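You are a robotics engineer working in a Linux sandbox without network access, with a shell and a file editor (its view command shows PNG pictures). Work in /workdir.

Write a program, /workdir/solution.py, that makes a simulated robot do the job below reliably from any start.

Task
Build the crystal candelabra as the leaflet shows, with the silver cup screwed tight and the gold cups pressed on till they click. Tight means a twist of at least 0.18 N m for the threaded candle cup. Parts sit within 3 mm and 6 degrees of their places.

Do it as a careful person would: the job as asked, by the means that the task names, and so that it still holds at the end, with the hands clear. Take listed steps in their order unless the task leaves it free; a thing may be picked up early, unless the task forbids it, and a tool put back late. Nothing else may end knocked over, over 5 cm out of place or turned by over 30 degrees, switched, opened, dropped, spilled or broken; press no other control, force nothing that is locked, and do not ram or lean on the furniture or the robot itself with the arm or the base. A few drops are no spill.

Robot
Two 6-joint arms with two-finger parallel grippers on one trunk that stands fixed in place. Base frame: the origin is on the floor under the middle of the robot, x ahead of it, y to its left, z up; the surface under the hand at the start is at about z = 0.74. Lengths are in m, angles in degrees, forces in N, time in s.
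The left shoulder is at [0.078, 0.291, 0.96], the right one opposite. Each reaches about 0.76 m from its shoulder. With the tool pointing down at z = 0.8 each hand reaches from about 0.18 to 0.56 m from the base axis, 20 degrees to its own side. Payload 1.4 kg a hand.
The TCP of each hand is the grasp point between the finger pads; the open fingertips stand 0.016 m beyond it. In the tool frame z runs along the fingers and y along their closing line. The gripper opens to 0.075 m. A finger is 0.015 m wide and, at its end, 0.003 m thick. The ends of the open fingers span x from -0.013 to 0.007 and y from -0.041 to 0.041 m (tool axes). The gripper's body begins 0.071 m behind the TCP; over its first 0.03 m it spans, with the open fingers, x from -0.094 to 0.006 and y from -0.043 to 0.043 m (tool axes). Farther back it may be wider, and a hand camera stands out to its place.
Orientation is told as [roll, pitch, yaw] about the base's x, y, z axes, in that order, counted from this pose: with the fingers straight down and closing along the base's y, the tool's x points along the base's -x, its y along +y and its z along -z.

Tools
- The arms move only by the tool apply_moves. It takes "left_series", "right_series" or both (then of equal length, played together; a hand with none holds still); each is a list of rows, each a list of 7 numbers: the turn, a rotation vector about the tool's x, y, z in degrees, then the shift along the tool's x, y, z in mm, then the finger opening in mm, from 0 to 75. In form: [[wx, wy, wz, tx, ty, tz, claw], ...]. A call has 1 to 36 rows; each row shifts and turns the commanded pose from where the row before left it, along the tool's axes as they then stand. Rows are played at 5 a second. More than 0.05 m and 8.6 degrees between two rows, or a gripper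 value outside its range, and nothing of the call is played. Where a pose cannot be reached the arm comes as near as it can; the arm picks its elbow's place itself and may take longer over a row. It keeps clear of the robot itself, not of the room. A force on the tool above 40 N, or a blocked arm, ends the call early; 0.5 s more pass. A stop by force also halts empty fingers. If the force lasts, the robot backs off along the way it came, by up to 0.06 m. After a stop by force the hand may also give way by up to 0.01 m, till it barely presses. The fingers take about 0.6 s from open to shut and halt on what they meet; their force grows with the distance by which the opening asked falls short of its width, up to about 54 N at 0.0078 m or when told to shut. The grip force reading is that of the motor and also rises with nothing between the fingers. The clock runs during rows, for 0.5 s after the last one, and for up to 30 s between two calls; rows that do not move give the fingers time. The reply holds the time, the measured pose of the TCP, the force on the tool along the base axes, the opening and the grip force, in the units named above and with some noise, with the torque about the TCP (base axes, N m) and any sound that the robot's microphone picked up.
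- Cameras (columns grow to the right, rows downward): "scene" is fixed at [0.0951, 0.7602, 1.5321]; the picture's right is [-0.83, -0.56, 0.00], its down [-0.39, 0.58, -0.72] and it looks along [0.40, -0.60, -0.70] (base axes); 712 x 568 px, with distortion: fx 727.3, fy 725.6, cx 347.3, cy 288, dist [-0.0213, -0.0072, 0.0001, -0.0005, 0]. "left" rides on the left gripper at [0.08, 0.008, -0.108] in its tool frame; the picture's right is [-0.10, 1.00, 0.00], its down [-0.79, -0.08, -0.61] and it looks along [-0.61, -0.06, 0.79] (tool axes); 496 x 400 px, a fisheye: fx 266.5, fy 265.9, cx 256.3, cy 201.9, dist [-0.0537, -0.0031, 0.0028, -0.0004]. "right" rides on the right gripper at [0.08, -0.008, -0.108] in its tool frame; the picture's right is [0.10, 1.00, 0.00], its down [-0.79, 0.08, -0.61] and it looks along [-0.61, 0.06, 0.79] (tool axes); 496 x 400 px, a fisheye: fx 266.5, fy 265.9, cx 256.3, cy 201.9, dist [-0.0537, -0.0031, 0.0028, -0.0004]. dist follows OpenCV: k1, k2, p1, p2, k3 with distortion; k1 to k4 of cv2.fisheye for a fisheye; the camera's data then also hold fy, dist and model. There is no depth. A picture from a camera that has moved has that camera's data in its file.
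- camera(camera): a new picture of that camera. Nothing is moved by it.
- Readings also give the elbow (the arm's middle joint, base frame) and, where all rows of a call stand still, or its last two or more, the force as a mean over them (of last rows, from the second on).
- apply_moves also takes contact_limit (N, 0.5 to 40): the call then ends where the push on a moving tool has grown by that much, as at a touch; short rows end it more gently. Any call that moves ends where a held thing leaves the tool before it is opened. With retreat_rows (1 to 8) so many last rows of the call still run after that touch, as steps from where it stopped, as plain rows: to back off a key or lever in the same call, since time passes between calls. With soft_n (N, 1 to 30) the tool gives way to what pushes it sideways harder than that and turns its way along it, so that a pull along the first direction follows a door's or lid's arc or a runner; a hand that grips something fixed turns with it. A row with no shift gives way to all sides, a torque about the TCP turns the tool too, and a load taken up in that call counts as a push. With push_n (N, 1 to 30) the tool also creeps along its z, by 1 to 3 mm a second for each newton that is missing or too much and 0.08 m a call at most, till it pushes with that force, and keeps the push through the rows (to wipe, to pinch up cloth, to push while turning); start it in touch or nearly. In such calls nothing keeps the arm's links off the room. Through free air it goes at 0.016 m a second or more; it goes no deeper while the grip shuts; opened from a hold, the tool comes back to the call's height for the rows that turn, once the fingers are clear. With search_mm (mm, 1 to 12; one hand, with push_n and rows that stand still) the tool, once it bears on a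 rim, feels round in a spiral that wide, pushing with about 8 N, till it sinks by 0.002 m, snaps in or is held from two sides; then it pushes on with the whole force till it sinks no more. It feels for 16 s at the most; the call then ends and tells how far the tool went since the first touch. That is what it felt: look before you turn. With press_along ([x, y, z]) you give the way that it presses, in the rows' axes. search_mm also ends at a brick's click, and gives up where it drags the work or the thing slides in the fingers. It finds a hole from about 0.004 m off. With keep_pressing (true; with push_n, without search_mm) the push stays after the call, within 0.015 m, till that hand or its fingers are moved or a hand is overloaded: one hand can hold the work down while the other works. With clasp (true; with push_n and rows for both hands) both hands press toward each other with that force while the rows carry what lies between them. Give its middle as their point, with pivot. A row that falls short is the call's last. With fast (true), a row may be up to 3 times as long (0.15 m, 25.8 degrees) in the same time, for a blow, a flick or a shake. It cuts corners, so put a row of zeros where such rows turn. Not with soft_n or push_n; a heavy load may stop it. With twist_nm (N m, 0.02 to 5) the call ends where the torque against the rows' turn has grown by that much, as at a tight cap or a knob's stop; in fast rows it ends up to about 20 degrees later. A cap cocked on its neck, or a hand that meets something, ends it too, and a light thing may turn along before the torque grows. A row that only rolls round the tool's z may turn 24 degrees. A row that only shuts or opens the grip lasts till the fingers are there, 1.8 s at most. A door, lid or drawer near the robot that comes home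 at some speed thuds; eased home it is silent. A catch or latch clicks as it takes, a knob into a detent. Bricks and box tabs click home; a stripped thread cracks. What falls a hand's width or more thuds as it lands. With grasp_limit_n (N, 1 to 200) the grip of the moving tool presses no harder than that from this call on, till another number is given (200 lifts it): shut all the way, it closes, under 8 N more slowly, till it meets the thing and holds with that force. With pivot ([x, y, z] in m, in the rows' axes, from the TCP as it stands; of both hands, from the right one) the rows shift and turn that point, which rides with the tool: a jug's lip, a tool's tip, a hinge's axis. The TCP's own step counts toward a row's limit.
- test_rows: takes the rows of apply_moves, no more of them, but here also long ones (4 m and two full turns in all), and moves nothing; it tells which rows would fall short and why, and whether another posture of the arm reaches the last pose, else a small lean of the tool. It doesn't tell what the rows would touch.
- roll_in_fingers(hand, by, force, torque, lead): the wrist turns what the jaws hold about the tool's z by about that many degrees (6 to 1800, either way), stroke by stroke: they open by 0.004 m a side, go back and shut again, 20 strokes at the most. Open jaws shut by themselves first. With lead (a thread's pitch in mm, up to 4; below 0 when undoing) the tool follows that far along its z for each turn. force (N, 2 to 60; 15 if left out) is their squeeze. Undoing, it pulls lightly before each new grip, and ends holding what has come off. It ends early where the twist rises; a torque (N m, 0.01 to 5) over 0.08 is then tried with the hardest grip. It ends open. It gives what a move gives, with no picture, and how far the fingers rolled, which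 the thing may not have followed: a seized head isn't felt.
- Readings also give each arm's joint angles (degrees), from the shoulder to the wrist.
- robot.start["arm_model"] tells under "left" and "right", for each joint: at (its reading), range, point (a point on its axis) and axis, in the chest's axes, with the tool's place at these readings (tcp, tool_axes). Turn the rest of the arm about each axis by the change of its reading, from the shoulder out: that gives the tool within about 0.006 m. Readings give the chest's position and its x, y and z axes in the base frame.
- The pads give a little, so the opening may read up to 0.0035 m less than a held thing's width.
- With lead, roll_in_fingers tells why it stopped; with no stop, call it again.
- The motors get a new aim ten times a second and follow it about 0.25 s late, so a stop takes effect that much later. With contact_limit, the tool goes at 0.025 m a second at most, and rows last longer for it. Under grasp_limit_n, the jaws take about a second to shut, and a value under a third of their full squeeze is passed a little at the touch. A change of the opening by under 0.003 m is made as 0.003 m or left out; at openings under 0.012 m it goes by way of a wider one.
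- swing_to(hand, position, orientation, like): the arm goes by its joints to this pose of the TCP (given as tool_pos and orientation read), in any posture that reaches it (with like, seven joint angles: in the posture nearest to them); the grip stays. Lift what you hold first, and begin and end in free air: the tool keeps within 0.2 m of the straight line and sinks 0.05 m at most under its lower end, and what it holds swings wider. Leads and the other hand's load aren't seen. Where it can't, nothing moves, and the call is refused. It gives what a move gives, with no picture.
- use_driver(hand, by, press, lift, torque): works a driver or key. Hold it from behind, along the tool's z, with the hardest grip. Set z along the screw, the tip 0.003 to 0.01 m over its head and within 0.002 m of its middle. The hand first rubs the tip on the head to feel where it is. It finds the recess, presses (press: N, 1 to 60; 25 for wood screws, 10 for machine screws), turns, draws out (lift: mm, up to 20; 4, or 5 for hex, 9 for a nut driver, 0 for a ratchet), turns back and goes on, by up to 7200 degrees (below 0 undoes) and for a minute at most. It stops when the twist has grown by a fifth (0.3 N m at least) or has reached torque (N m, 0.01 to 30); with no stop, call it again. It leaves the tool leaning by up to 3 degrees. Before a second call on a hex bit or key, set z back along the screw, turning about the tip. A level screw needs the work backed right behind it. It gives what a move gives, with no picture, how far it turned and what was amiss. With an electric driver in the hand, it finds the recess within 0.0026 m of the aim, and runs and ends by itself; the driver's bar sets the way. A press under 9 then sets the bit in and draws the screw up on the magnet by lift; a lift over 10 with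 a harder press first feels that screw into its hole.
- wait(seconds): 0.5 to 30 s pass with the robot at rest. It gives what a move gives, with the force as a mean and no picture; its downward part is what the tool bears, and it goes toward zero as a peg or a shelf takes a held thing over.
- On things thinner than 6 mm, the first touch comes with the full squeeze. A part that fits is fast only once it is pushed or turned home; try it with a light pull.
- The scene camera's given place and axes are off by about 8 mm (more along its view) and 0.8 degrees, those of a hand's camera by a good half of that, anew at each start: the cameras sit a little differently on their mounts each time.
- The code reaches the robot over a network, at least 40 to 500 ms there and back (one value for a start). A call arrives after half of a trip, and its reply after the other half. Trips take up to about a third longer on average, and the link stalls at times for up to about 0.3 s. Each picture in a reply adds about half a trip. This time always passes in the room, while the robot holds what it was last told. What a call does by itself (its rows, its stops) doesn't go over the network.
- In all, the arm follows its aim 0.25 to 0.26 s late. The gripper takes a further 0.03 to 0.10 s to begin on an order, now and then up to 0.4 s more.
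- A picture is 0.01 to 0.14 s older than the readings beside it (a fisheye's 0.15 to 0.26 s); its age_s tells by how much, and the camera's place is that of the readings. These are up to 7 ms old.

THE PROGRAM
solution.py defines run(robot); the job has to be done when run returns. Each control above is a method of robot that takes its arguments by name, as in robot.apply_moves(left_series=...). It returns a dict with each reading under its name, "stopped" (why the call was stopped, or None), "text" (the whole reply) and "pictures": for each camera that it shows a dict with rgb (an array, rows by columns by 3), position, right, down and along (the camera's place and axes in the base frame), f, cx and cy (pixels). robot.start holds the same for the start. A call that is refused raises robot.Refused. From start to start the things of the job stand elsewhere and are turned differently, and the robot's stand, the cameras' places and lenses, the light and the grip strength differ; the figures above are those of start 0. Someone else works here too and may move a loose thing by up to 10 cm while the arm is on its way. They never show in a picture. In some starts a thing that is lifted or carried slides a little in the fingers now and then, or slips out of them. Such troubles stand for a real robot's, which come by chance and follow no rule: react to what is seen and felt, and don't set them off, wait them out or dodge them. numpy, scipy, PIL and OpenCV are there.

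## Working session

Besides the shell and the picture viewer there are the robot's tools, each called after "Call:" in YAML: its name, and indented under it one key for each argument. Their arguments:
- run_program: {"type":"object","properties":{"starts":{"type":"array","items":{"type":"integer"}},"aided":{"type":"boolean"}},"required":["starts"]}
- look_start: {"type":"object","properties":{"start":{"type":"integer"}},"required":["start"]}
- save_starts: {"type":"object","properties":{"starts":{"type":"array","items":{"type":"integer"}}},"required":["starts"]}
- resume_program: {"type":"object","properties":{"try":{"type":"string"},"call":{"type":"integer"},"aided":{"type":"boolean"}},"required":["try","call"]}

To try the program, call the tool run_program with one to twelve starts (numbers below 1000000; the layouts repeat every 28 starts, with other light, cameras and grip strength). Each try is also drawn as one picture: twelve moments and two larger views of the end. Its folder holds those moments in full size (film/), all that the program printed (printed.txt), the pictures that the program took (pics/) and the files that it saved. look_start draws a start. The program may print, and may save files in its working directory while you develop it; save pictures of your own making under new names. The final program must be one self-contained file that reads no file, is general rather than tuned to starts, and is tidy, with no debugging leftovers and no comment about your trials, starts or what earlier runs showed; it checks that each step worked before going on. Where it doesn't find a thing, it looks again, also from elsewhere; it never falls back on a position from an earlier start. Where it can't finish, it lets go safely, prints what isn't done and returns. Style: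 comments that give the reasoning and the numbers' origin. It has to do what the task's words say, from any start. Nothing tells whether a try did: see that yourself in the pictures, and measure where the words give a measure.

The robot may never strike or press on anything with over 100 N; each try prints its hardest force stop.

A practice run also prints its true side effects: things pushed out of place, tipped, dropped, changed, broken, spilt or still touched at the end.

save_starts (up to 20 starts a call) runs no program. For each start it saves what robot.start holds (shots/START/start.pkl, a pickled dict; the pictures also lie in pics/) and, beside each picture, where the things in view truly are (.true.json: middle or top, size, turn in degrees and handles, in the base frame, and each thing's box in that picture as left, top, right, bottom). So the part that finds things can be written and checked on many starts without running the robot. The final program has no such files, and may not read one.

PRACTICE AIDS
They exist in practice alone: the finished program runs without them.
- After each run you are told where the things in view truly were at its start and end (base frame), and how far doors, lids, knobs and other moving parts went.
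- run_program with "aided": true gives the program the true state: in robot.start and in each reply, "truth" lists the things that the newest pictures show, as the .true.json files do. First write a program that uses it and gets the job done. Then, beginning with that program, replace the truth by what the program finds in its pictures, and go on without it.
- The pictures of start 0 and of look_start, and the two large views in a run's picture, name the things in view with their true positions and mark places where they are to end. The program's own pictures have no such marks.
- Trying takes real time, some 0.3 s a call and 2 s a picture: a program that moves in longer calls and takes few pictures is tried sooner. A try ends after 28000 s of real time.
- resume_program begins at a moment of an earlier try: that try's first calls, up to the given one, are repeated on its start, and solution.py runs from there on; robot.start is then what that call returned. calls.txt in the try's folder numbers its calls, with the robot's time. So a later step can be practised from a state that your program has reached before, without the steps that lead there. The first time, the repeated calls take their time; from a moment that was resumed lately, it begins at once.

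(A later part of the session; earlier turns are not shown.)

```bash
cd /workdir; cat src/60_rig.py src/70_build.py
```

```text
# ======================================================================================
# The robot with what it knows of the table
# ======================================================================================

TALL = (FOOT, CANDLE_BLOCK)  # what an arm could run into if it had been moved


class Part(Body):
    """A thing of the kit."""

    def __init__(self, shape, pose=None, host=None):
        super().__init__(shape, pose)
        self.host, self.built = host, False  # the thing that bears it, and whether it is in its final place
        self.place, self.fast = None, False  # where that is on the host, and whether it is pressed or screwed on
        self.score, self.misses = 0.35, 0  # how well its edges showed when it was found, and how often it was missed
        self.home = None  # the pose and the host that it had before it was taken or missed
        self.riders = []  # while it is lost: what it bears, and where

    def __str__(self):
        return self.shape.name

    def veil(self):
        """Dots as high as a tall thing stands, over all the places that it may have been moved to (by up to 0.1 m)."""
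        top = max((place @ part.shape.hull)[:, 2].max() for part, place in self.riders + [(self, Pose(np.eye(3), 0 * UP))])
        dots = grid(*[np.arange(-0.3, 0.3, 0.015)] * 2, [0]).reshape(-1, 3)
        return dots[norm(dots) < 0.13 + 0.1 * bool(self.riders)] + np.r_[self.pose.p[:2], TABLE + top]


class Rig:
    """The two arms, the things whose places are known, and those that are lost."""

    def __init__(self, robot):
        self.robot, self.reading = robot, robot.start
        self.arms = {hand: Arm(self, hand) for hand in HANDS}
        self.parts, self.lost, self.clutter, self.heard = [], [], np.zeros((0, 3)), ""
        self.random = np.random.default_rng(0)  # one stream for all searches, so that a second try differs from the first

    def call(self, control, **arguments):
        try:
            self.reading = getattr(self.robot, control)(**arguments)
        except self.robot.Refused as refusal:
            raise Trouble(f"a move was refused ({refusal})") from refusal
        self.heard += str(self.reading.get("heard", ""))
        return self.reading["stopped"]

    def check_hands(self):
        """Carry the held parts along with the hands; fingers that have shut have lost theirs."""
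        for arm in self.arms.values():
            if part := arm.held:
                part.pose = arm.tool @ arm.in_hand
                if arm.gap < 3 * MM:
                    arm.held = None
                    self.lose(part)
                    raise Slip(f"the {part} slipped out of the {arm.hand} hand")

    def picture(self, arm):
        data = self.robot.camera(camera=arm.hand)["pictures"][arm.hand]
        return Picture(data, arm.model, arm.gap, arm.other.bodies(), arm.load)

    def others(self, *parts):
        return [part for part in self.parts if part not in parts]

    def family(self, part):
        """The part with all that sits on it."""
        return [part] + [member for child in self.parts if child.host is part for member in self.family(child)]

    def lose(self, part):
        family = self.family(part)
        part.riders = [(rider, part.pose.inv() @ rider.pose) for rider in family[1:]]
        self.parts, self.lost = self.others(*family), self.lost + [part]

    def regain(self, part, pose, host=None):
        part.pose, part.host = pose, host
        for rider, place in part.riders:
            rider.pose = pose @ place
        self.parts += [part] + [rider for rider, _ in part.riders]
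        self.lost.remove(part)
        self.clutter = self.clutter[part.distance(self.clutter) > 15 * MM]

    def obstacles(self, arm=None, but=(), more=()):
        """What stands on the table and, for a given arm, the other arm too."""
        bodies = self.others(*but, *[a.held for a in self.arms.values()]) + list(more)
        if arm:
            bodies += arm.other.bodies() + [part for part in [arm.other.held] if part and part not in but]
        return Obstacles([self.clutter] + self.veils() + [body.dots() for body in bodies])

    def veils(self):
        return [part.veil() for part in self.lost if part.pose and part.shape in TALL]

    def park(self, arm):
        side = SIDE[arm.hand]
        rest = arm.joints(Pose(attitude(10 * DEG * side, 25 * DEG), [0.33, 0.38 * side, 1.03]))
        if np.abs(arm.q - rest).max() > 3 * DEG:
            arm.follow(arm.route(rest, self.obstacles(arm)))

    def make_way(self, arm, postures):
        """The other arm steps aside if it is in the way of these postures."""
        near = Obstacles([body.dots() for body in arm.other.bodies()])
        if not arm.other.held and min(near.gap(body, 0.03).min() for body in arm.bodies(postures)) < 0.02:
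            self.park(arm.other)

    def travel(self, arm, q):
        if np.isfinite(q).all():
            self.make_way(arm, joint_line(arm.q, q, 0.03))
        arm.follow(arm.route(q, self.obstacles(arm)))

    def face(self, arm, spot, merit, far, hiding=(), spots=None, keep_off=()):
        """Take an arm to where its camera sees a spot from some distance; `merit` rates the directions toward the camera."""
        random, count = self.random, 10000
        out = unit(random.normal(size=(count, 3)))
        out[:, 2] = np.abs(out[:, 2]) * 1.15 - 0.15
        out, distance = unit(out), random.uniform(*far, count)
        # The spot is to lie in the half of the picture that the fingers leave free.
        tilt = about(0, random.uniform(8, 26, count) * DEG) @ about(1, random.uniform(-35, 35, count) * DEG)
        down = unit(np.cross(out, random.normal(size=(count, 3))))
        R = np.stack([np.cross(down, -out), down, -out], -1) @ tilt.swapaxes(1, 2)
        q = arm.joints(Pose(R, spot + out * distance[:, None]) @ arm.model.mount.inv())
        cost = strain(arm, q) - merit(out) + 6 * distance + 0.5 * np.nan_to_num(norm((q - arm.q) * JOINT_LEVERS))
        order = np.argsort(cost)[:np.isfinite(cost).sum()]
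        obstacles, spots, failed = self.obstacles(arm, more=keep_off), np.array([spot] if spots is None else spots), []
        for some in (order[first:first + 25] for first in range(0, len(order), 25)):
            for k in some[arm.clearance(q[some], obstacles, cargo=arm.cargo) > 22 * MM]:
                new = len(failed) < 4 and all(norm((q[k] - other) * JOINT_LEVERS) > 0.15 for other in failed)
                if new and hidden(spots, spot + out[k] * distance[k], hiding).mean() < 0.3:
                    try:
                        return self.travel(arm, q[k])
                    except NoWay:
                        failed.append(q[k])
        raise Trouble(f"the {arm.hand} camera has no view of the work")


# ======================================================================================
# The job
# ======================================================================================

# The leaflet's steps: the part, the step whose part bears it, its place on that one and the height at which
# it first engages (mm). The heights add up from the parts' sizes. The far drop is hung first, so that the
# hand need not reach over the others.
STEPS = [(FOOT, None, (0, 0, 0), 0),
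         *[(shape, 0, (0, 0, z), ROD_TOP) for shape, z in ((LARGE_BALL, 26), (RING, 60), (LARGE_BALL, 74), (CROSS_ARM, 108))],
         *[(DROP, 4, eye - (0, 0, 37), 10) for eye in EYES[[3, 0, 1, 2]]],
         (SMALL_BALL, 0, (0, 0, 124), ROD_TOP), (DISH, 0, (0, 0, 154), ROD_TOP),
         *[(DISH, 4, post + (0, 0, 28), 42) for post in POSTS],
         (SILVER_CUP, 0, (0, 0, 163), ROD_TOP), *[(GOLD_CUP, 4, post + (0, 0, 33), 42) for post in POSTS],
         (CANDLE, 13, (0, 0, 19), 41), (CANDLE, 14, (0, 0, 13), 35), (CANDLE, 15, (0, 0, 13), 35)]


# What a step may fail with: besides a Trouble, geometry that has no solution shows as one of the others.
MISHAPS = (Trouble, ValueError, IndexError, cv2.error)


def ghost_at(site):
    """The finished candelabra at a site, step by step."""
    bodies = [Body(FOOT, Pose(about(2, 90 * DEG), site))]
    for shape, host, place, _ in STEPS[1:]:
        bodies.append(Body(shape, bodies[host].pose @ Pose(np.eye(3), np.array(place) * MM)))
    return bodies


class Builder(Fitter):
    """Works through the leaflet."""

    def __init__(self, robot):
        super().__init__(robot)
        self.build = {}  # for each step that is done, its part

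    def loose(self, shape):
        """The parts of a shape that are still to be used; lost ones are looked for once they are needed."""
        for looked in (False, True):
            if parts := [part for part in self.parts if part.shape is shape and not part.built]:
                return parts
            if not looked:
                self.restock([part.middle for part in self.lost if part.pose and part.shape is shape])
        raise Trouble(f"no {shape.name} is to be found")

    def choose_site(self):
        """The site where least is in the way. The silver cup can be screwed on only within 0.4 m of an arm's first axis."""
        sites = grid(np.arange(0.32, 0.45, 0.01), np.arange(-0.14, 0.15, 0.01), [TABLE]).reshape(-1, 3)
        sites = sites[np.hypot(sites[:, 0] - 0.06, np.abs(sites[:, 1]) - 0.3) < 0.395]
        ghost = ghost_at(np.zeros(3))
        base, whole = (cKDTree(np.concatenate([body.dots()[:, :2] for body in bodies])) for bodies in (ghost[:1], ghost))
        # For each kind of thing: what it has to be clear of, from and to which distance (mm) that matters, and how much.
        needs = {FOOT: (base, 0, 1, 0), LARGE_BALL: (base, 10, 30, 1), RING: (base, 10, 30, 1), CROSS_ARM: (base, 10, 30, 3),
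                 EMPTY_BLOCK: (whole, 10, 50, 20), CANDLE_BLOCK: (whole, 10, 110, 20), None: (whole, 10, 50, 20)}
        cost = 4 * np.abs(sites[:, 1])
        for shape, dots in [(part.shape, part.dots()) for part in self.parts if not part.host] + [(None, self.clutter)]:
            tree, near, far, weight = needs.get(shape, (whole, 15, 70, 1))
            offsets = (thin_out(dots * [1, 1, 0], 8 * MM) - sites[:, None])[..., :2]
            gap = tree.query(offsets, distance_upper_bound=far * MM)[0].min(1, initial=1) / MM
            cost += weight * np.clip((far - gap) / (far - near), 0, 1) ** 2
        return sites[np.argmin(cost)]

    def in_the_way(self, part):
        """Whether a part lies where the foot is to stand, or could not be reached once the work has grown."""
        if part.shape not in PINCHES and part.shape is not CROSS_ARM or norm(part.middle - self.ghost[0].middle) > 0.3:
            return False
        if not part.host and self.ghost[0].distance(part.dots()).min() < 10 * MM:
            return True
        last = max(k for k, body in enumerate(self.ghost) if body.shape is part.shape)
        now, then = (self.easiest(part, self.obstacles(but=self.loose(FOOT), more=more)) for more in ([], self.ghost[:last]))
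        return bool(now) and (not then or then.cost > now.cost + 1.5)

    def place_foot(self):
        """Clear a site and stand the foot on it."""
        foot, = self.loose(FOOT)
        self.ghost = self.ghost or ghost_at(self.choose_site())
        site = self.ghost[0].pose.p
        for _ in range(len(STEPS)):
            if parts := [part for part in self.parts if self.in_the_way(part)]:
                self.fetch_one(parts)
            else:
                break
        if norm(foot.pose.p - site) > 8 * MM:
            if not (plan := self.plan([foot], self.ghost[0])):
                raise Trouble("no hand can move the foot")
            arm = plan[1].arm
            self.take(plan[1])
            self.see_held(arm, [self.picture(arm)])
            self.set_down(arm, site=site)
            foot.pose = Pose(np.eye(3), np.r_[foot.pose.p[:2], TABLE])
            if not self.confirm(foot, [self.picture(arm)]) or norm(foot.pose.p - site) > 8 * MM:
                self.miss(foot)
                raise Trouble("the foot does not stand at its site")
        foot.built, self.ghost = True, ghost_at(foot.pose.p)
        return foot

    def fetch_one(self, parts):
        """Move one of these parts to a spare spot or, if none can be got hold of, one of their neighbours."""
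        near = [other for part in parts for other in self.others(*parts) if other.shape in PINCHES and not other.built
                and norm(other.middle - part.middle) < 0.1]
        for part in sorted(parts, key=lambda part: part.misses) + near:
            if self.fetch(part):
                return
        raise Trouble(f"no hand can get hold of the {parts[0]}")

    def pick(self, seat):
        """Get a part for a seat into a hand; returns the arm, and the other hand's ways if that is to take over."""
        for arm in self.arms.values():
            if arm.held:  # from the try before
                if arm.held.shape is seat.shape and arm.grip.square:
                    return arm, None
                self.set_down(arm)
        for _ in range(4):
            if plan := self.plan(parts := self.loose(seat.shape), seat.entered()):
                self.take(plan[1])
                return plan[1].arm, plan[2]
            self.fetch_one(parts)
        raise Trouble(f"no hand can bring the {seat.shape.name} to its place")

    def install(self, seat):
        """Bring a part to its seat, and return it."""
        arm, puts = self.pick(seat)
        part = arm.held
        self.see_held(arm, [self.picture(arm)])
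        if puts or not self.present(arm, seat):
            self.hand_over(arm, puts or ways_to_put(arm.other, seat.entered(), self.obstacles()))
            if not self.present(arm := arm.other, seat):
                raise Trouble(f"the {part} sits awry in the fingers")
        self.heard = ""
        try:
            self.sink(arm, seat, self.enter(arm, seat))
            if part.shape is GOLD_CUP:
                self.press(arm)
            self.let_go(arm)
        except Slip:  # it may well have slid into its place
            self.regain(part, part.pose)
            arm.set_claw(arm.width + 12 * MM)
        part.pose = Pose(swing(part.pose.axis, UP) @ part.pose.R, seat.host.pose @ seat.place)
        self.back_off(arm)
        if not self.sits(part, seat, [self.picture(arm), self.picture(arm.other)]):
            self.lose(part)
            raise Trouble(f"the {part} does not show in its place")
        if part.shape is CROSS_ARM and part.pose.R[1, 0] < 0:
            part.pose = part.pose @ spun(math.pi)  # both ends are alike; the steps count from the left one
        return part

    def free_hands(self, keep=False):
        """Set down (or keep) the part in hand and let go of anything else, wherever a step was broken off."""
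        for arm in sorted(self.arms.values(), key=lambda arm: bool(arm.held)):
            arm.relax()
            if arm.held and not arm.held.built:
                if not keep:
                    self.set_down(arm)
            elif arm.held or not arm.claw:
                arm.held = None
                arm.set_claw(min(max(arm.gap, arm.width or 0) + 12 * MM, 75 * MM))
                self.back_off(arm)

    def recover(self, keep):
        """Lift the hands over whatever may have been moved, free them, and look for what has got lost."""
        for arm in self.arms.values():
            for veil in self.veils():
                under = veil[0, 2] + 25 * MM - TABLE - min(height(body) for body in arm.bodies() + [arm.held] if body)
                if under > 0 and norm(veil - arm.tool.p).min() < 0.15:
                    q = arm.line(arm.tool, arm.tool.shifted(UP * under))
                    arm.glide(forward(arm.model.base, q[max(0, np.argmin(np.r_[arm.model.slack(q) > 0, False]) - 1)]))
        self.free_hands(keep and not self.veils())
        if not any(arm.held for arm in self.arms.values()):
            self.restock([part.middle for part in self.lost if part.pose], thorough=bool(self.veils()))

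    def insist(self, action, *arguments, tries=7):
        """Do something; when it goes wrong, tidy up and begin it again, every other time with the part still in hand."""
        for attempt in range(tries):
            try:
                if attempt:
                    self.recover(keep=bool(self.build) and attempt % 2)
                return action(*arguments)
            except MISHAPS as trouble:
                print(f"Trouble: {trouble}.")
        raise Trouble(f"{tries} tries have failed")

    def seat(self, step):
        shape, host, place, top = STEPS[step]
        return Seat(shape, self.build[host], place, top)

    def do_step(self, step):
        if not step:
            self.build[step] = self.insist(self.place_foot)
            return
        part = self.insist(lambda: self.install(self.seat(step)))
        if part.shape is SILVER_CUP:
            self.insist(self.tighten, part)
        if part.shape is GOLD_CUP and not part.fast:
            self.insist(self.press_again, part, tries=3)
        self.build[step] = part

    def inspect(self):
        """Look the finished work over; a drop or a candle that has been knocked out since counts as not done."""
        pictures = self.view_build(self.build[4].middle)
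        for step, part in list(self.build.items()):
            if part.shape in (DROP, CANDLE) and not self.sits(part, self.seat(step), pictures):
                del self.build[step]
                self.lose(part)

    def assemble(self):
        for _ in range(2):
            for step in range(len(STEPS)):
                if step not in self.build:
                    self.do_step(step)
            self.insist(self.inspect, tries=2)
            if len(self.build) == len(STEPS):
                break

    def withdraw(self):
        self.free_hands()
        for arm in self.arms.values():
            self.park(arm)


def run(robot):
    builder = Builder(robot)
    for stage in (lambda: (builder.survey(), builder.assemble()), builder.withdraw):
        try:
            stage()
        except MISHAPS as trouble:
            print(f"Giving up: {trouble}.")
    undone = collections.Counter(shape.name for step, (shape, *_) in enumerate(STEPS) if step not in builder.build)
    print("Not done: " + ", ".join(f"{count} x {name}" for name, count in undone.items()) if undone else "The candelabra is built.")
```

```bash
cd /workdir; cat src/66_seat.py
```

```text
# ======================================================================================
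# Bringing parts to their seats
# ======================================================================================

# How far the fingers should lean from a part's axis when they seat it, and within how much (degrees): enough
# for the camera to see the part's lower end and for the wrist to stay within its range, but no more.
PITCHES = {FOOT: (36, 12), DROP: (15, 60), GOLD_CUP: (20, 25), SILVER_CUP: (20, 25), CANDLE: (45, 25)}
PLAY = {DROP: 1.5, CANDLE: 0.8}  # how near to its seat's middle a part is brought before it enters (mm); else 0.6
HANDOVER = 1.5  # its cost
THREAD, NOTCH = 1.25 * MM, 7.5 * DEG  # the rod's pitch, and the steps in which the silver cup is turned
SCREWED = UP * 158.5 * MM  # where it bears on the dish
# The twist (N m) that has to be read at two notches in a row: 0.18 is asked for, and the joints' friction
# adds 0.1 or so. At 0.5 the foot turns on the table, which spares the thread.
TIGHT = 0.29
FROM_ABOVE = square_grip(HOLDS[SILVER_CUP][0], 0, (-2, 2), 0.0)


class Seat:
    """Where a part belongs on its host (mm, host's frame), and the height at which it first engages."""

    def __init__(self, shape, host, place, top):
        self.shape, self.host, self.place, self.play = shape, host, np.array(place) * MM, PLAY.get(shape, 0.6) * MM
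        self.mouth = np.r_[self.place[:2], top * MM]
        self.depth = self.mouth[2] - self.place[2]

    def entered(self):
        """The part far enough in to be let go; the cross arm points across the table."""
        return Body(self.shape, Pose(about(2, 90 * DEG), self.host.pose @ self.mouth - UP * min(self.depth, 12 * MM)))


def ways_to_put(arm, body, obstacles):
    """How an arm can hold a part at this end pose, cheapest first."""
    pitch, spread = PITCHES.get(body.shape, (30, 25))
    costs = {grip: grip.cost + 0.5 * ((grip.pitch - pitch) / spread) ** 2 for grip in grips_of(body.shape) if grip.seats}
    return reaches(arm, body, {grip: cost for grip, cost in costs.items() if cost < 4}, obstacles, 4.0, putting=True)


class Fitter(Handler):
    """Seats parts under the eyes of both cameras."""

    def plan(self, parts, target):
        """The cheapest way to bring one of these parts to a target: cost, reach, and the other hand's ways if it takes over."""
        obstacles, plans = self.obstacles(), []
        puts = {arm: ways_to_put(arm, target, self.obstacles(but=parts)) for arm in self.arms.values()}
        for arm in puts:
            for part in parts:
                costs = {put.grip: put.cost for put in puts[arm]}
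                plans += [(reach.cost, reach, None) for reach in reaches(arm, part, costs, obstacles)]
        for arm in puts if target.shape is not FOOT else ():
            costs = {grip: grip.cost for grip in grips_of(target.shape)}
            takes = [reach for part in parts for reach in reaches(arm, part, costs, obstacles, 2.0)] if puts[arm.other] else []
            for reach in sorted(takes, key=lambda reach: reach.cost)[:16]:
                if not plans or reach.cost + puts[arm.other][0].cost + HANDOVER < cheapest(plans)[0]:
                    plans += [(reach.cost + cost + HANDOVER, reach, puts[arm.other])
                              for cost, _, _ in meetings(arm, reach.grip.tool, reach.grip.width, puts[arm.other])[:1]]
        return cheapest(plans)

    def present(self, arm, seat):
        """Hold the part over its seat, with the other hand's camera on the spot; False if this arm cannot."""
        actual = arm.grip._replace(tool=arm.in_hand.inv())
        put = cheapest(reaches(arm, seat.entered(), {actual: 0.0}, self.obstacles(), putting=True))
        if put:
            self.travel(arm, arm.joints(put.tool.shifted(put.way)))
            self.watch(arm, seat)
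        return bool(put)

    def watch(self, arm, seat):
        """Put the other hand where it sees the seat's mouth from the side, square to this hand's line of sight."""
        spot = seat.host.pose @ seat.mouth
        own = unit(((arm.tool @ arm.model.mount).p - spot) * [1, 1, 0])

        def merit(out):
            return -4 * (out @ own + 0.35) ** 2 - 6 * (out[:, 2] - 0.35) ** 2

        spots = spot + np.array([(x, y, 3) for x in (-9, 9) for y in (-9, 9)]) * MM
        way_down = arm.joints(arm.tool.shifted(-UP * np.linspace(0, 20 * MM + min(seat.depth, 90 * MM), 4)[1:, None]))
        later = [body for q in way_down if np.isfinite(q).all() for body in arm.bodies(q)]
        self.face(arm.other, spot, merit, (0.14, 0.26), arm.bodies() + self.parts, spots, later)

    def see_build(self, pictures, swung=2.5 * DEG):
        """Follow the work as a whole, which no single stray edge can lead astray."""
        whole = self.family(next(part for part in self.parts if part.shape is FOOT))
        # Its heights are known better than a picture tells them, so each look begins from a level stack.
        for part in whole:
            place = part.host.pose @ part.place if part.host else np.r_[part.pose.p[:2], TABLE]
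            part.pose = Pose(swing(part.pose.axis, UP) @ part.pose.R, place)
        others = self.others(*whole)
        search(Guess(whole, freedom(np.array([2, 2, 1]) * MM)), pictures, others)
        # The cross arm is loose on the rod until the silver cup clamps it.
        swinging = [self.family(part) for part in whole if part.shape is CROSS_ARM]
        guesses = [Guess([part for part in whole if part not in sum(swinging, [])], freedom(1 * MM))]
        for bodies in swinging:
            guesses.append(Guess(bodies, freedom(0.6 * MM, 0.7 * DEG, swung), bodies[0].pose.p))
            search(guesses[1], pictures, self.others(*bodies), int(600 * swung / (2.5 * DEG)))
        fit(guesses, pictures, others, reach=3, play=2)
        if guesses[0].seen > 400 and max(guess.score for guess in guesses) < 0.12:
            self.miss(whole[0])
            raise Trouble("the work is no longer where it was")

    def aim(self, arm, seat, host):
        """Look at the held part and its seat's mouth with both cameras; `host` is moved to where the mouth shows."""
        pictures, part = [self.picture(arm), self.picture(arm.other)], arm.held
        if host is None:
            self.see_build(pictures)
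            self.see_held(arm, pictures)
            host = Body(seat.host.shape, seat.host.pose)
        held, mouth = self.held_guess(arm), Guess([host], freedom(0.7 * MM), host.pose @ seat.mouth, 35 * MM)
        others = self.others(part, seat.host)
        search(held, pictures, others + [host])
        search(mouth, pictures, others + [part], 150)
        fit([held, mouth], pictures, others, reach=3, play=2)
        arm.in_hand = arm.tool.inv() @ part.pose
        return host

    def hold_at(self, arm, place, up=UP):
        """Bring the held part upright, with its lowest point to a place."""
        pose = arm.held.pose
        arm.glide(Pose(swing(pose.axis, up) @ pose.R, place) @ arm.in_hand.inv())

    def line_up(self, arm, seat, aside):
        """Bring the held part just above its seat's mouth; returns the host as the cameras see it there."""
        part, up = arm.held, seat.host.pose.axis
        host = self.aim(arm, seat, None)
        self.hold_at(arm, host.pose @ seat.mouth + up * 6 * MM + aside, up)
        mouth = self.aim(arm, seat, host).pose @ seat.mouth + aside
        # Always coming down, so that friction holds the joints back the same way as in the entry.
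        for rise in (4, 3, 2.5, 2):
            if norm((part.pose.p - mouth)[:2]) < seat.play:
                break
            self.hold_at(arm, mouth + up * rise * MM, up)
        return host

    def lower(self, arm, depth, step):
        """Move the held part straight down; returns how far it fell short."""
        before = arm.held.pose.p
        arm.glide(arm.tool.shifted(-UP * depth), step)
        return depth - (before - arm.held.pose.p)[2]

    def enter(self, arm, seat):
        """Start the held part on its seat. A blocked part shows as lag, since the soft wrist gives first."""
        part = arm.held
        # If it does not go in where the cameras show the seat, it is tried a little to each side.
        for aside in np.r_[np.zeros((2, 3)), flat(np.array([0, 180, 90, 270]) * DEG) * 1.2 * MM]:
            host = self.line_up(arm, seat, aside)
            mouth = host.pose @ seat.mouth
            for depth in (3 * MM, min(8 * MM, seat.depth - 1.5 * MM)):
                self.lower(arm, part.pose.p[2] - mouth[2] + depth, 2.5 * MM)
                if mouth[2] - part.pose.p[2] < depth - 2.5 * MM or norm((part.pose.p - mouth)[:2]) > 3 * MM + seat.play:
                    break
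            else:
                return host
            arm.relax()
            self.hold_at(arm, mouth + UP * 14 * MM)
        raise Trouble(f"the {part} does not go onto its place")

    def sink(self, arm, seat, host):
        """Take the part down as far as the hand has room to; it slides the rest."""
        depths = np.linspace(0, arm.held.pose.p[2] - (host.pose @ seat.place)[2], 40)
        q = arm.joints(arm.tool.shifted(-UP * depths[:, None]))
        ok = arm.model.slack(q) > 1 * DEG
        ok[ok] = arm.clearance(q[ok], self.obstacles(arm), arm.gap + 6 * MM) > 2.5 * MM
        left = depths[max(0, np.argmin(np.r_[ok, False]) - 1)] - 1 * MM
        while left > 1 * MM:
            depth = min(left, 40 * MM)
            left -= depth
            if self.lower(arm, depth, 6 * MM) > 4 * MM:
                break

    def locate(self, part, seat, pictures):
        """Fit a part near its seat; returns the score, and the offset from the seat as the same pictures show that."""
        part.host, part.built = None, False
        self.see_build(pictures)
        part.pose = Pose(swing(part.pose.axis, seat.host.pose.axis) @ part.pose.R, seat.host.pose @ seat.place)
        guess = Guess([part], freedom(np.array([1, 1, 2.5]) * MM, 2 * DEG, 3 * DEG * (part.shape is CROSS_ARM)))
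        search(guess, pictures, self.others(part))
        host = Body(seat.host.shape, seat.host.pose)
        around = Guess([host], freedom(0.7 * MM), host.pose @ seat.place, 45 * MM)
        fit([guess, around], pictures, self.others(part, seat.host), play=2)
        return guess.score * min(guess.seen / 100, 1), part.pose.p - host.pose @ seat.place

    def sits(self, part, seat, pictures):
        """Whether the part shows in its seat, in these pictures or from two new sides; it is then taken as built.

        The cameras tell its place to 2 mm or so, and a part that has got that near slides home by its own weight.
        """
        for again in (False, True):
            score, off = self.locate(part, seat, self.view_build(part.middle) if again else pictures)
            if score > 0.15 and norm(off) < 4 * MM:
                part.built, part.host, part.place = True, seat.host, seat.place
                return True
        return False

    def view_build(self, spot):
        """A picture of a spot on the work by each hand, from its own side."""
        for arm in self.arms.values():
            wish = unit(np.array([-0.3, SIDE[arm.hand], 0.7]))
            self.face(arm, spot, lambda out: 6 * out @ wish, (0.16, 0.3))
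        return [self.picture(arm) for arm in self.arms.values()]

    def press(self, arm):
        """Push a gold cup straight down its peg until it clicks.

        That takes some 10 N; at about 21 N the foot would tip over its rim.
        """
        arm.set_claw(0, grasp_limit_n=45)
        tool, lag = arm.tool, arm.lag * [1, 1, 1, 1, 1, 0]
        for push in (4, 7, 10, 12, 14, 16, 18, 19.5):
            if "snap" not in self.heard:
                tool = tool.shifted(UP * (arm.tool.p - tool.p)[2])
                arm.load = np.r_[UP * push, arm.in_hand.p]
                arm.play([arm.command(arm.joints(tool), arm.load).plus(lag)] * 3)
        arm.glide(arm.tool, load=NO_LOAD)
        arm.held.fast = "snap" in self.heard

    def press_again(self, cup):
        """Take a new grip on a gold cup that sits on its peg, and press it."""
        self.see_build(self.view_build(cup.middle))
        puts = [put for arm in self.arms.values() for put in ways_to_put(arm, cup, self.obstacles(but=[cup]))]
        if not (put := cheapest(puts)):
            raise Trouble("no hand has room to press the gold cup")
        arm, self.heard = put.arm, ""
        arm.claw = put.opening
        self.travel(arm, arm.joints(put.tool.shifted(put.way)))
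        arm.glide(put.tool, 6 * MM)
        arm.settle(put.tool, 1.2 * MM)
        if self.close_on(arm, cup, put.grip):
            self.press(arm)
        self.let_go(arm)
        self.back_off(arm)
        if not cup.fast:
            raise Trouble("the gold cup does not click")

    def screw(self, cup):
        """Run the silver cup down its thread stroke by stroke, then tighten it."""
        obstacles = self.obstacles(but=[cup])
        arm, tools = max(((arm, stroke_range(arm, cup, obstacles)) for arm in self.arms.values()), key=lambda c: len(c[1].p))
        if (count := len(tools.p)) < 5:
            raise Trouble("no hand has room to turn the silver cup")
        above = arm.joints(tools[:, None].shifted(UP * np.array([[32], [16]]) * MM))
        at = np.argmin(strain(arm, above).sum(1) + 0.01 * np.arange(count))
        self.park(arm.other)
        arm.claw = 43 * MM
        self.travel(arm, above[at, 0])
        self.see_build([self.picture(arm)])
        tools = tools.shifted(cup.pose.p - (tools[0] @ FROM_ABOVE.tool.inv()).p)
        arm.glide(tools[at], 6 * MM)
        arm.settle(tools[at], 1.2 * MM)

        def turn_to(index, gripping=False, **options):
            """Turn the hand about the cup, and follow its thread down if gripping it; returns why that was stopped."""
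            nonlocal at, tools
            steps = np.linspace(at, index, abs(index - at) + 1).astype(int)
            sinking = np.minimum((steps - at) * gripping * THREAD * NOTCH / (2 * math.pi), cup.place[2] - SCREWED[2])
            line = arm.command(arm.joints(tools[steps].shifted(-UP * sinking[:, None])), NO_LOAD)
            stopped = arm.play([line[k] for k in [*range(len(steps)), -1, -1]], **options)
            at = int(np.argmin(norm(tools.R[:, :, 0] - arm.tool.R[:, 0]))) if stopped else index
            sunk = UP * sinking[np.argmin(np.abs(steps - at))]
            tools, cup.place, cup.pose = tools.shifted(-sunk), cup.place - sunk, cup.pose.shifted(-sunk)
            return stopped

        def regrip(index, force):
            arm.relax()
            arm.set_claw(43 * MM)
            turn_to(index)
            arm.set_claw(0, grasp_limit_n=force)
            if abs(arm.gap - FROM_ABOVE.width) > 5 * MM:
                raise Trouble(f"the fingers shut to {arm.gap / MM:.1f} mm on the silver cup")

        # It takes about 3.3 turns. Where the twist rises, it is tried notch by notch with the hardest grip.
        for _ in range(math.ceil(7 * 2 * math.pi / NOTCH / (count - 1))):
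            regrip(0, 30)
            if turn_to(count - 1, True, twist_nm=0.12):
                regrip(max(0, count // 2 - 8), 200)
                twists = [0]
                while at < count - 1 and not turn_to(at + 1, True):
                    twists.append(arm.reading("ft_torque")[2])
                    print("   twist", arm.reading("ft_torque")[2], at, count, cup.place[2], jlag(arm)[5])
                    if min(twists[-2:]) > TIGHT:
                        arm.relax()
                        arm.set_claw(43 * MM)
                        return self.back_off(arm)
        raise Trouble("the silver cup does not get tight")

    def tighten(self, cup):
        """Screw the silver cup on, and see that it has come down onto the dish."""
        self.screw(cup)
        pictures = self.view_build(cup.middle)
        self.see_build(pictures, 12 * DEG)  # the cross arm may have turned along at the last
        seat = Seat(SILVER_CUP, cup.host, SCREWED / MM, ROD_TOP)
        score, off = self.locate(cup, seat, pictures)
        print("   screwed", score, off / MM)
        cup.host, cup.built, cup.place = seat.host, True, seat.place + UP * np.clip(off[2], 0, 4 * MM) * (off[2] > 2.5 * MM)
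        if off[2] > 2.5 * MM:
            raise Trouble("the silver cup is tight before it is down")
        cup.fast = True


def stroke_range(arm, cup, obstacles):
    """The longest run of tool poses round the cup, clockwise from above, that an arm can pass through."""
    tools = Pose(about(2, np.arange(32, -32, -1) * NOTCH), cup.pose.p) @ FROM_ABOVE.tool
    q = arm.joints(tools)
    ok = (arm.model.slack(q) > 4 * DEG) & (arm.model.slack(arm.joints(tools.shifted(UP * 3 * MM))) > 3 * DEG)
    ok[ok] = arm.clearance(q[ok], obstacles, 43 * MM) > 4 * MM
    runs, _ = ndimage.label(ok)
    return tools[np.nonzero(runs == 1 + np.argmax(np.bincount(runs, minlength=2)[1:]))[0]]
```

```bash
cd /workdir; cat src/64_handle.py
```

```text
# ======================================================================================
# Taking parts, passing them from hand to hand and setting them down
# ======================================================================================

SQUEEZE = {FOOT: 60, CROSS_ARM: 60}  # N; 20 holds any of the light parts
SPARE_SPOTS = grid(np.arange(0.28, 0.58, 0.02), np.arange(-0.56, 0.57, 0.02), [0.0]).reshape(-1, 3)


def spun(angles):
    return Pose(about(2, angles), np.zeros(3))


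def meetings(giver, tool, width, puts):
    """Ways for the other hand to take over a part that is held at `tool` (in the part's frame): cost, grip, tool pose."""
    hand, found = Obstacles([body.dots() for body in gripper(giver.hand, tool, width + 2 * MM)]), []
    for put in puts[:24]:
        tools = spun(SPINS[::18] if put.part.shape is CROSS_ARM else SPINS) @ put.grip.tool
        path = Pose.stack([tools[k].shifted(-tools.axis[k] * back * MM) for k in range(len(tools.p)) for back in (0, 8, 18, 32)])
        gaps = [hand.gap(body, 20 * MM).reshape(-1, 4).min(1) for body in gripper(giver.other.hand, path, put.grip.width + 12 * MM)]
        costs = put.cost + 1.5 * crowding(np.minimum(np.minimum(*gaps[:2]), np.minimum(*gaps[2:]) - 10 * MM), 3 * MM)
        found += [(cost, put.grip, tools[k]) for k, cost in enumerate(costs) if np.isfinite(cost)]
    return sorted(found, key=lambda meeting: meeting[0])


class Handler(Surveyor):
    """Moves parts about."""

    def __init__(self, robot):
        super().__init__(robot)
        self.ghost = []  # the candelabra as it is going to stand

    def take(self, reach):
        """Pick a part up, looking on the way whether it is still there and where just."""
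        arm, part, planned = reach.arm, reach.part, reach.part.pose
        gripped = reach.tool @ reach.grip.spot

        def tool(offset):
            return reach.tool.shifted(part.pose @ planned.local(gripped) - gripped + UP * reach.lift + offset)

        arm.claw, lookout = reach.opening, reach.way + UP * 60 * MM
        for offset in [lookout, reach.way][not arm.has_room(arm.joints(tool(lookout)), self.obstacles(), 8 * MM):]:
            self.travel(arm, arm.joints(tool(offset)))
            pictures = [self.picture(arm)]
            if self.mind_tall(pictures):
                raise Trouble("something tall has been moved")
            if self.confirm(part, pictures) is False:
                self.miss(part.host or part)
                raise Trouble(f"the {part} is no longer where it was")
        if norm(part.middle - planned @ part.shape.middle) > 7 * MM or norm(part.pose.minus(planned)[:3]) > 9 * DEG:
            raise Trouble(f"the {part} does not lie quite as was thought")
        arm.settle(tool(reach.way / 2), 2 * MM, 1)
        arm.glide(tool(0))
        arm.settle(tool(0), 1.2 * MM)
        for share in np.linspace(0, 1, 1 + math.ceil(reach.lift / (1.5 * MM)))[1:]:
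            arm.claw = reach.opening + (reach.grip.width - reach.opening) * share
            arm.glide(tool(-UP * reach.lift * share))
        part.home = part.pose, part.host
        if not self.close_on(arm, part, reach.grip):
            self.lose(part)
            raise Trouble(f"the fingers shut to {arm.gap / MM:.1f} mm on the {part}")
        part.host = None
        up = arm.tool.shifted(UP * 30 * MM)
        arm.glide(up if arm.model.slack(arm.joints(up)) > 0 else arm.tool.shifted(reach.way), load=arm.weight())

    def close_on(self, arm, part, grip):
        """Shut the fingers; True if they hold the part as was meant."""
        arm.set_claw(0, grasp_limit_n=SQUEEZE.get(part.shape, 20))
        if not (-4 * MM < arm.gap - grip.width < 2.5 * MM if grip.square else arm.gap > 4 * MM):
            return False
        held = arm.tool.inv() @ part.pose
        if arm.gap < grip.width + 10 * MM:
            # The pads square the part up and centre it.
            y, place = np.eye(3)[1], held @ grip.place
            across = held.R @ grip.tool.R[:, 1] if part.shape is CROSS_ARM else unit(y - held.axis * held.axis[1])
            if part.shape is CROSS_ARM:
                place = min([held @ (grip.place * [s, s, 1]) for s in (1, -1)], key=norm)
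            held = held.turned(swing(across * np.sign(across[1]), y), place).shifted(-y * place[1])
        arm.held, arm.in_hand, arm.grip, arm.width = part, held, grip, arm.gap
        self.check_hands()
        return True

    def held_guess(self, arm, loose=1.0):
        """The part in the fingers can slide between the pads and swivel about the closing line."""
        sizes = np.r_[1 * DEG, 2 * DEG * loose, 1 * DEG, 1.5 * MM * loose, 0.7 * MM, 1.5 * MM * loose]
        return Guess([arm.held], np.kron(np.eye(2), arm.tool.R) * sizes, arm.tool @ arm.grip.spot)

    def see_held(self, arm, pictures):
        """Find how the part sits in the fingers; if it does not show where it should, it may have slid far."""
        part, others, finds = arm.held, self.others(arm.held), []
        for loose, count in ((1, 600), (4, 4000)):
            if not finds or finds[0][0] < 0.25:
                part.pose = arm.tool @ arm.in_hand
                search(self.held_guess(arm, loose), pictures, others, count)
                guess = self.held_guess(arm)
                fit([guess], pictures, others, play=0.3 if len(pictures) == 1 else 2)
                finds.append((guess.score - 0.015 * (loose - 1), part.pose))
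        score, part.pose = max(finds, key=lambda find: find[0])
        arm.in_hand = arm.tool.inv() @ part.pose
        return score

    def let_go(self, arm):
        """Let what is under the part take its weight, and open the fingers."""
        if norm(arm.load[:3]) > 1:
            arm.glide(arm.tool, load=arm.weight(0))
        arm.held = None
        arm.set_claw(min(arm.gap + 12 * MM, 75 * MM))

    def back_off(self, arm, far=35 * MM):
        """Draw the open hand out along whichever line leaves most room."""
        tool, obstacles = arm.tool, self.obstacles(arm)
        ways = ways_out(tool) * far
        q = arm.joints(tool.shifted(ways[:, None] * np.array([0.2, 0.45, 0.7, 1])[:, None]))
        reach, room = (arm.model.slack(q) > 0).all(1), np.full(len(ways), -1.0)
        room[reach] = np.log(np.maximum(arm.clearance(q[reach].reshape(-1, 6), obstacles), 1e-4) / 1e-4).reshape(-1, 4).sum(1)
        arm.glide(tool.shifted(ways[np.argmax(room)]), load=NO_LOAD)

    def hand_over(self, giver, puts):
        """Pass the held part to the other hand, which takes it with the grip of one of `puts`."""
        taker, part, random = giver.other, giver.held, self.random
        options = meetings(giver, giver.in_hand.inv(), giver.gap, puts)[:60]
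        if not options:
            raise Trouble(f"no room for a second hand on the {part}")
        # Try the part in many places and attitudes in front of the chest; low ones are better, should it fall.
        count = 40000
        which, place = random.integers(len(options), size=count), random.uniform([0.3, -0.25, 0.84], [0.52, 0.25, 1.08], (count, 3))
        tools = Pose(attitude((-SIDE[taker.hand] * 50 + random.normal(0, 40, count)) * DEG, random.uniform(0, 120, count) * DEG,
                              random.uniform(-120, 120, count) * DEG), place)
        qs = (taker.joints(tools), taker.joints(tools.shifted(-tools.axis * 32 * MM)),
              giver.joints(tools @ Pose.stack([tool for _, _, tool in options])[which].inv() @ giver.in_hand.inv()))
        cost = (np.array([cost for cost, _, _ in options])[which] + 2 * strain(taker, qs[0]) + 2 * strain(taker, qs[1])
                + strain(giver, qs[2]) + 4 * place[:, 2] + 0.1 * np.nan_to_num(qs[0][:, 4:] ** 2 + qs[2][:, 4:] ** 2).sum(1)
                + 0.5 * np.nan_to_num(norm((qs[2] - giver.q) * JOINT_LEVERS)))
        for built in self.parts:
            cost += 0.2 * built.built * (norm(place[:, :2] - built.middle[:2]) < 0.09)
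        obstacles, order = self.obstacles(), np.argsort(cost)[:min(800, np.isfinite(cost).sum())]
        clear = np.minimum(taker.clearance(qs[1][order], obstacles), giver.clearance(qs[2][order], obstacles, cargo=giver.cargo))
        for k in order[clear > 25 * MM]:
            links = Obstacles([body.dots() for body in giver.bodies(qs[2][k])[4:]])
            if taker.clearance(np.array([qs[0][k], qs[1][k]]), links).min() > 20 * MM:
                break
        else:
            raise Trouble(f"no place to hand the {part} over")
        _, grip, local = options[which[k]]
        self.travel(giver, qs[2][k])
        taker.claw, tool = grip.width + 12 * MM, part.pose @ local
        self.travel(taker, taker.joints(tool.shifted(-tool.axis * 32 * MM)))
        self.see_held(giver, [self.picture(giver), self.picture(taker)])
        tool = part.pose @ local
        taker.glide(tool.shifted(-tool.axis * 16 * MM))
        taker.glide(tool)
        taker.settle(tool, 1.2 * MM)
        if not self.close_on(taker, part, grip):
            raise Trouble(f"the second hand shut to {taker.gap / MM:.1f} mm on the {part}")
        giver.held = None
        giver.set_claw(giver.gap + 10 * MM)
        self.back_off(giver)
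        taker.glide(taker.tool, load=taker.weight())
        self.see_held(taker, [self.picture(taker), self.picture(giver)])

    def carry(self, arm, tool):
        """Bring the held part to a pose just over the table: on a straight line and low if there is room."""
        obstacles = self.obstacles()
        for lift in np.array([0, 35, 60]) * MM:
            corners = [arm.tool, arm.tool.shifted(UP * lift), tool.shifted(UP * (lift + 25 * MM))]
            q = np.concatenate([arm.line(a, b) for a, b in zip(corners, corners[1:])])
            if arm.has_room(q[len(q) // 10:], obstacles, 8 * MM) and arm.has_room(q, obstacles, 1.5 * MM):
                self.make_way(arm, q)
                for corner in corners[1 + (not lift):]:
                    arm.glide(corner, 20 * MM)
                break
        else:
            self.travel(arm, arm.joints(tool.shifted(UP * 30 * MM)))
        arm.glide(tool, 6 * MM)
        arm.settle(tool, 1.5 * MM, 2)

    def spot_costs(self, arm):
        """How well suited each spare spot is for the held part: in the open, in easy reach, not far to go."""
        bodies = self.others(arm.held) + self.ghost
        dots = thin_out(np.concatenate([self.clutter] + [body.dots() for body in bodies]), 12 * MM)
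        # A leaning hand needs the more room beside a thing the taller that is.
        room = (cdist(SPARE_SPOTS[:, :2], dots[:, :2]) - np.minimum(0.6 * (dots[:, 2] - TABLE), 60 * MM)).min(1)
        room -= min(arm.held.shape.radius, 40 * MM)
        shoulder = np.hypot(SPARE_SPOTS[:, 0] - 0.06, np.abs(SPARE_SPOTS[:, 1]) - 0.3)
        return (4 * np.maximum(1 - room / (50 * MM), 0) ** 2 + ((shoulder - 0.38) / 0.12) ** 2
                + 2 * norm((SPARE_SPOTS - arm.held.middle)[:, :2]))

    def set_down(self, arm, rests=None, site=None):
        """Put the held part on the table, at a site or a spare spot, resting in one of the given ways or as it can."""
        part, random, count = arm.held, self.random, 20000
        if rests is None:
            rests = [resting(part.shape, tilt * DEG, 0) @ spun(spin) for tilt in RESTS[part.shape]
                     if tilt in (0, *LAID_OUT[part.shape]) for spin in (SPINS if tilt else [0])]
        spots, cost = (SPARE_SPOTS, self.spot_costs(arm)) if site is None else (np.array([site * [1, 1, 0]]), np.zeros(1))
        which = random.choice(np.argsort(cost)[:150], count)
        poses = Pose(about(2, random.uniform(0, 2 * math.pi, count)), spots[which])
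        poses = poses @ Pose.stack(rests)[random.integers(len(rests), size=count)]
        tools, opening = poses @ arm.in_hand.inv(), np.full(count, min(arm.gap + 12 * MM, 75 * MM))
        lift = np.maximum(FLOOR - finger_height(tools, opening), 0.5 * MM)
        cost = cost[which] + (lift / (4 * MM)) ** 2 + 0.5 * np.nan_to_num(norm((arm.joints(tools) - arm.q) * JOINT_LEVERS))
        obstacles, tools = self.obstacles(), tools.shifted(UP * lift[:, None])
        if site is None:
            some = np.argsort(cost + strain(arm, arm.joints(tools)))[:1500]
            cost[np.setdiff1d(np.arange(count), some)] = np.inf
            cost[some] += crowding(self.obstacles(more=self.ghost).gap(Body(part.shape, poses[some]), 20 * MM) - 11 * MM)
        best = ranked(arm, tools, cost, opening, obstacles, putting=True)
        if not best:
            raise Trouble(f"no room to set the {part} down")
        _, k, _ = best[0]
        self.carry(arm, tools[k])
        self.let_go(arm)
        part.pose = poses[k].shifted((part.middle - poses[k] @ part.shape.middle) * [1, 1, 0])
        self.back_off(arm)
        if site is None:  # it may roll
            part.home = part.pose, None
            self.lose(part)

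    def easiest(self, part, obstacles):
        """The cheapest square grip of either hand on a part, if there is one."""
        costs = {grip: grip.cost for grip in grips_of(part.shape)}
        return cheapest(reach for arm in self.arms.values() for reach in reaches(arm, part, costs, obstacles))

    def fetch(self, part):
        """Move a part that lies awkwardly, or in the way, to a spare spot; False if no hand can get hold of it."""
        obstacles = self.obstacles()
        reach = self.easiest(part, obstacles)
        if part.shape in PINCHES and (not reach or reach.cost > 2.5):
            near = min(self.arms.values(), key=lambda arm: norm(arm.model.base.p - part.middle))
            reach = cheapest([reach, pinch(near, part, obstacles, self.random)])
        if not reach:
            return False
        self.take(reach)
        # It is put down just as it lay, so it does not matter how exactly it sits in the fingers.
        lay = part.pose.shifted(np.r_[-part.middle[:2], (reach.tool.p - reach.arm.tool.p)[2]])
        self.set_down(reach.arm, None if part.home[1] else [lay])
        self.restock([part.middle])
        return True
```

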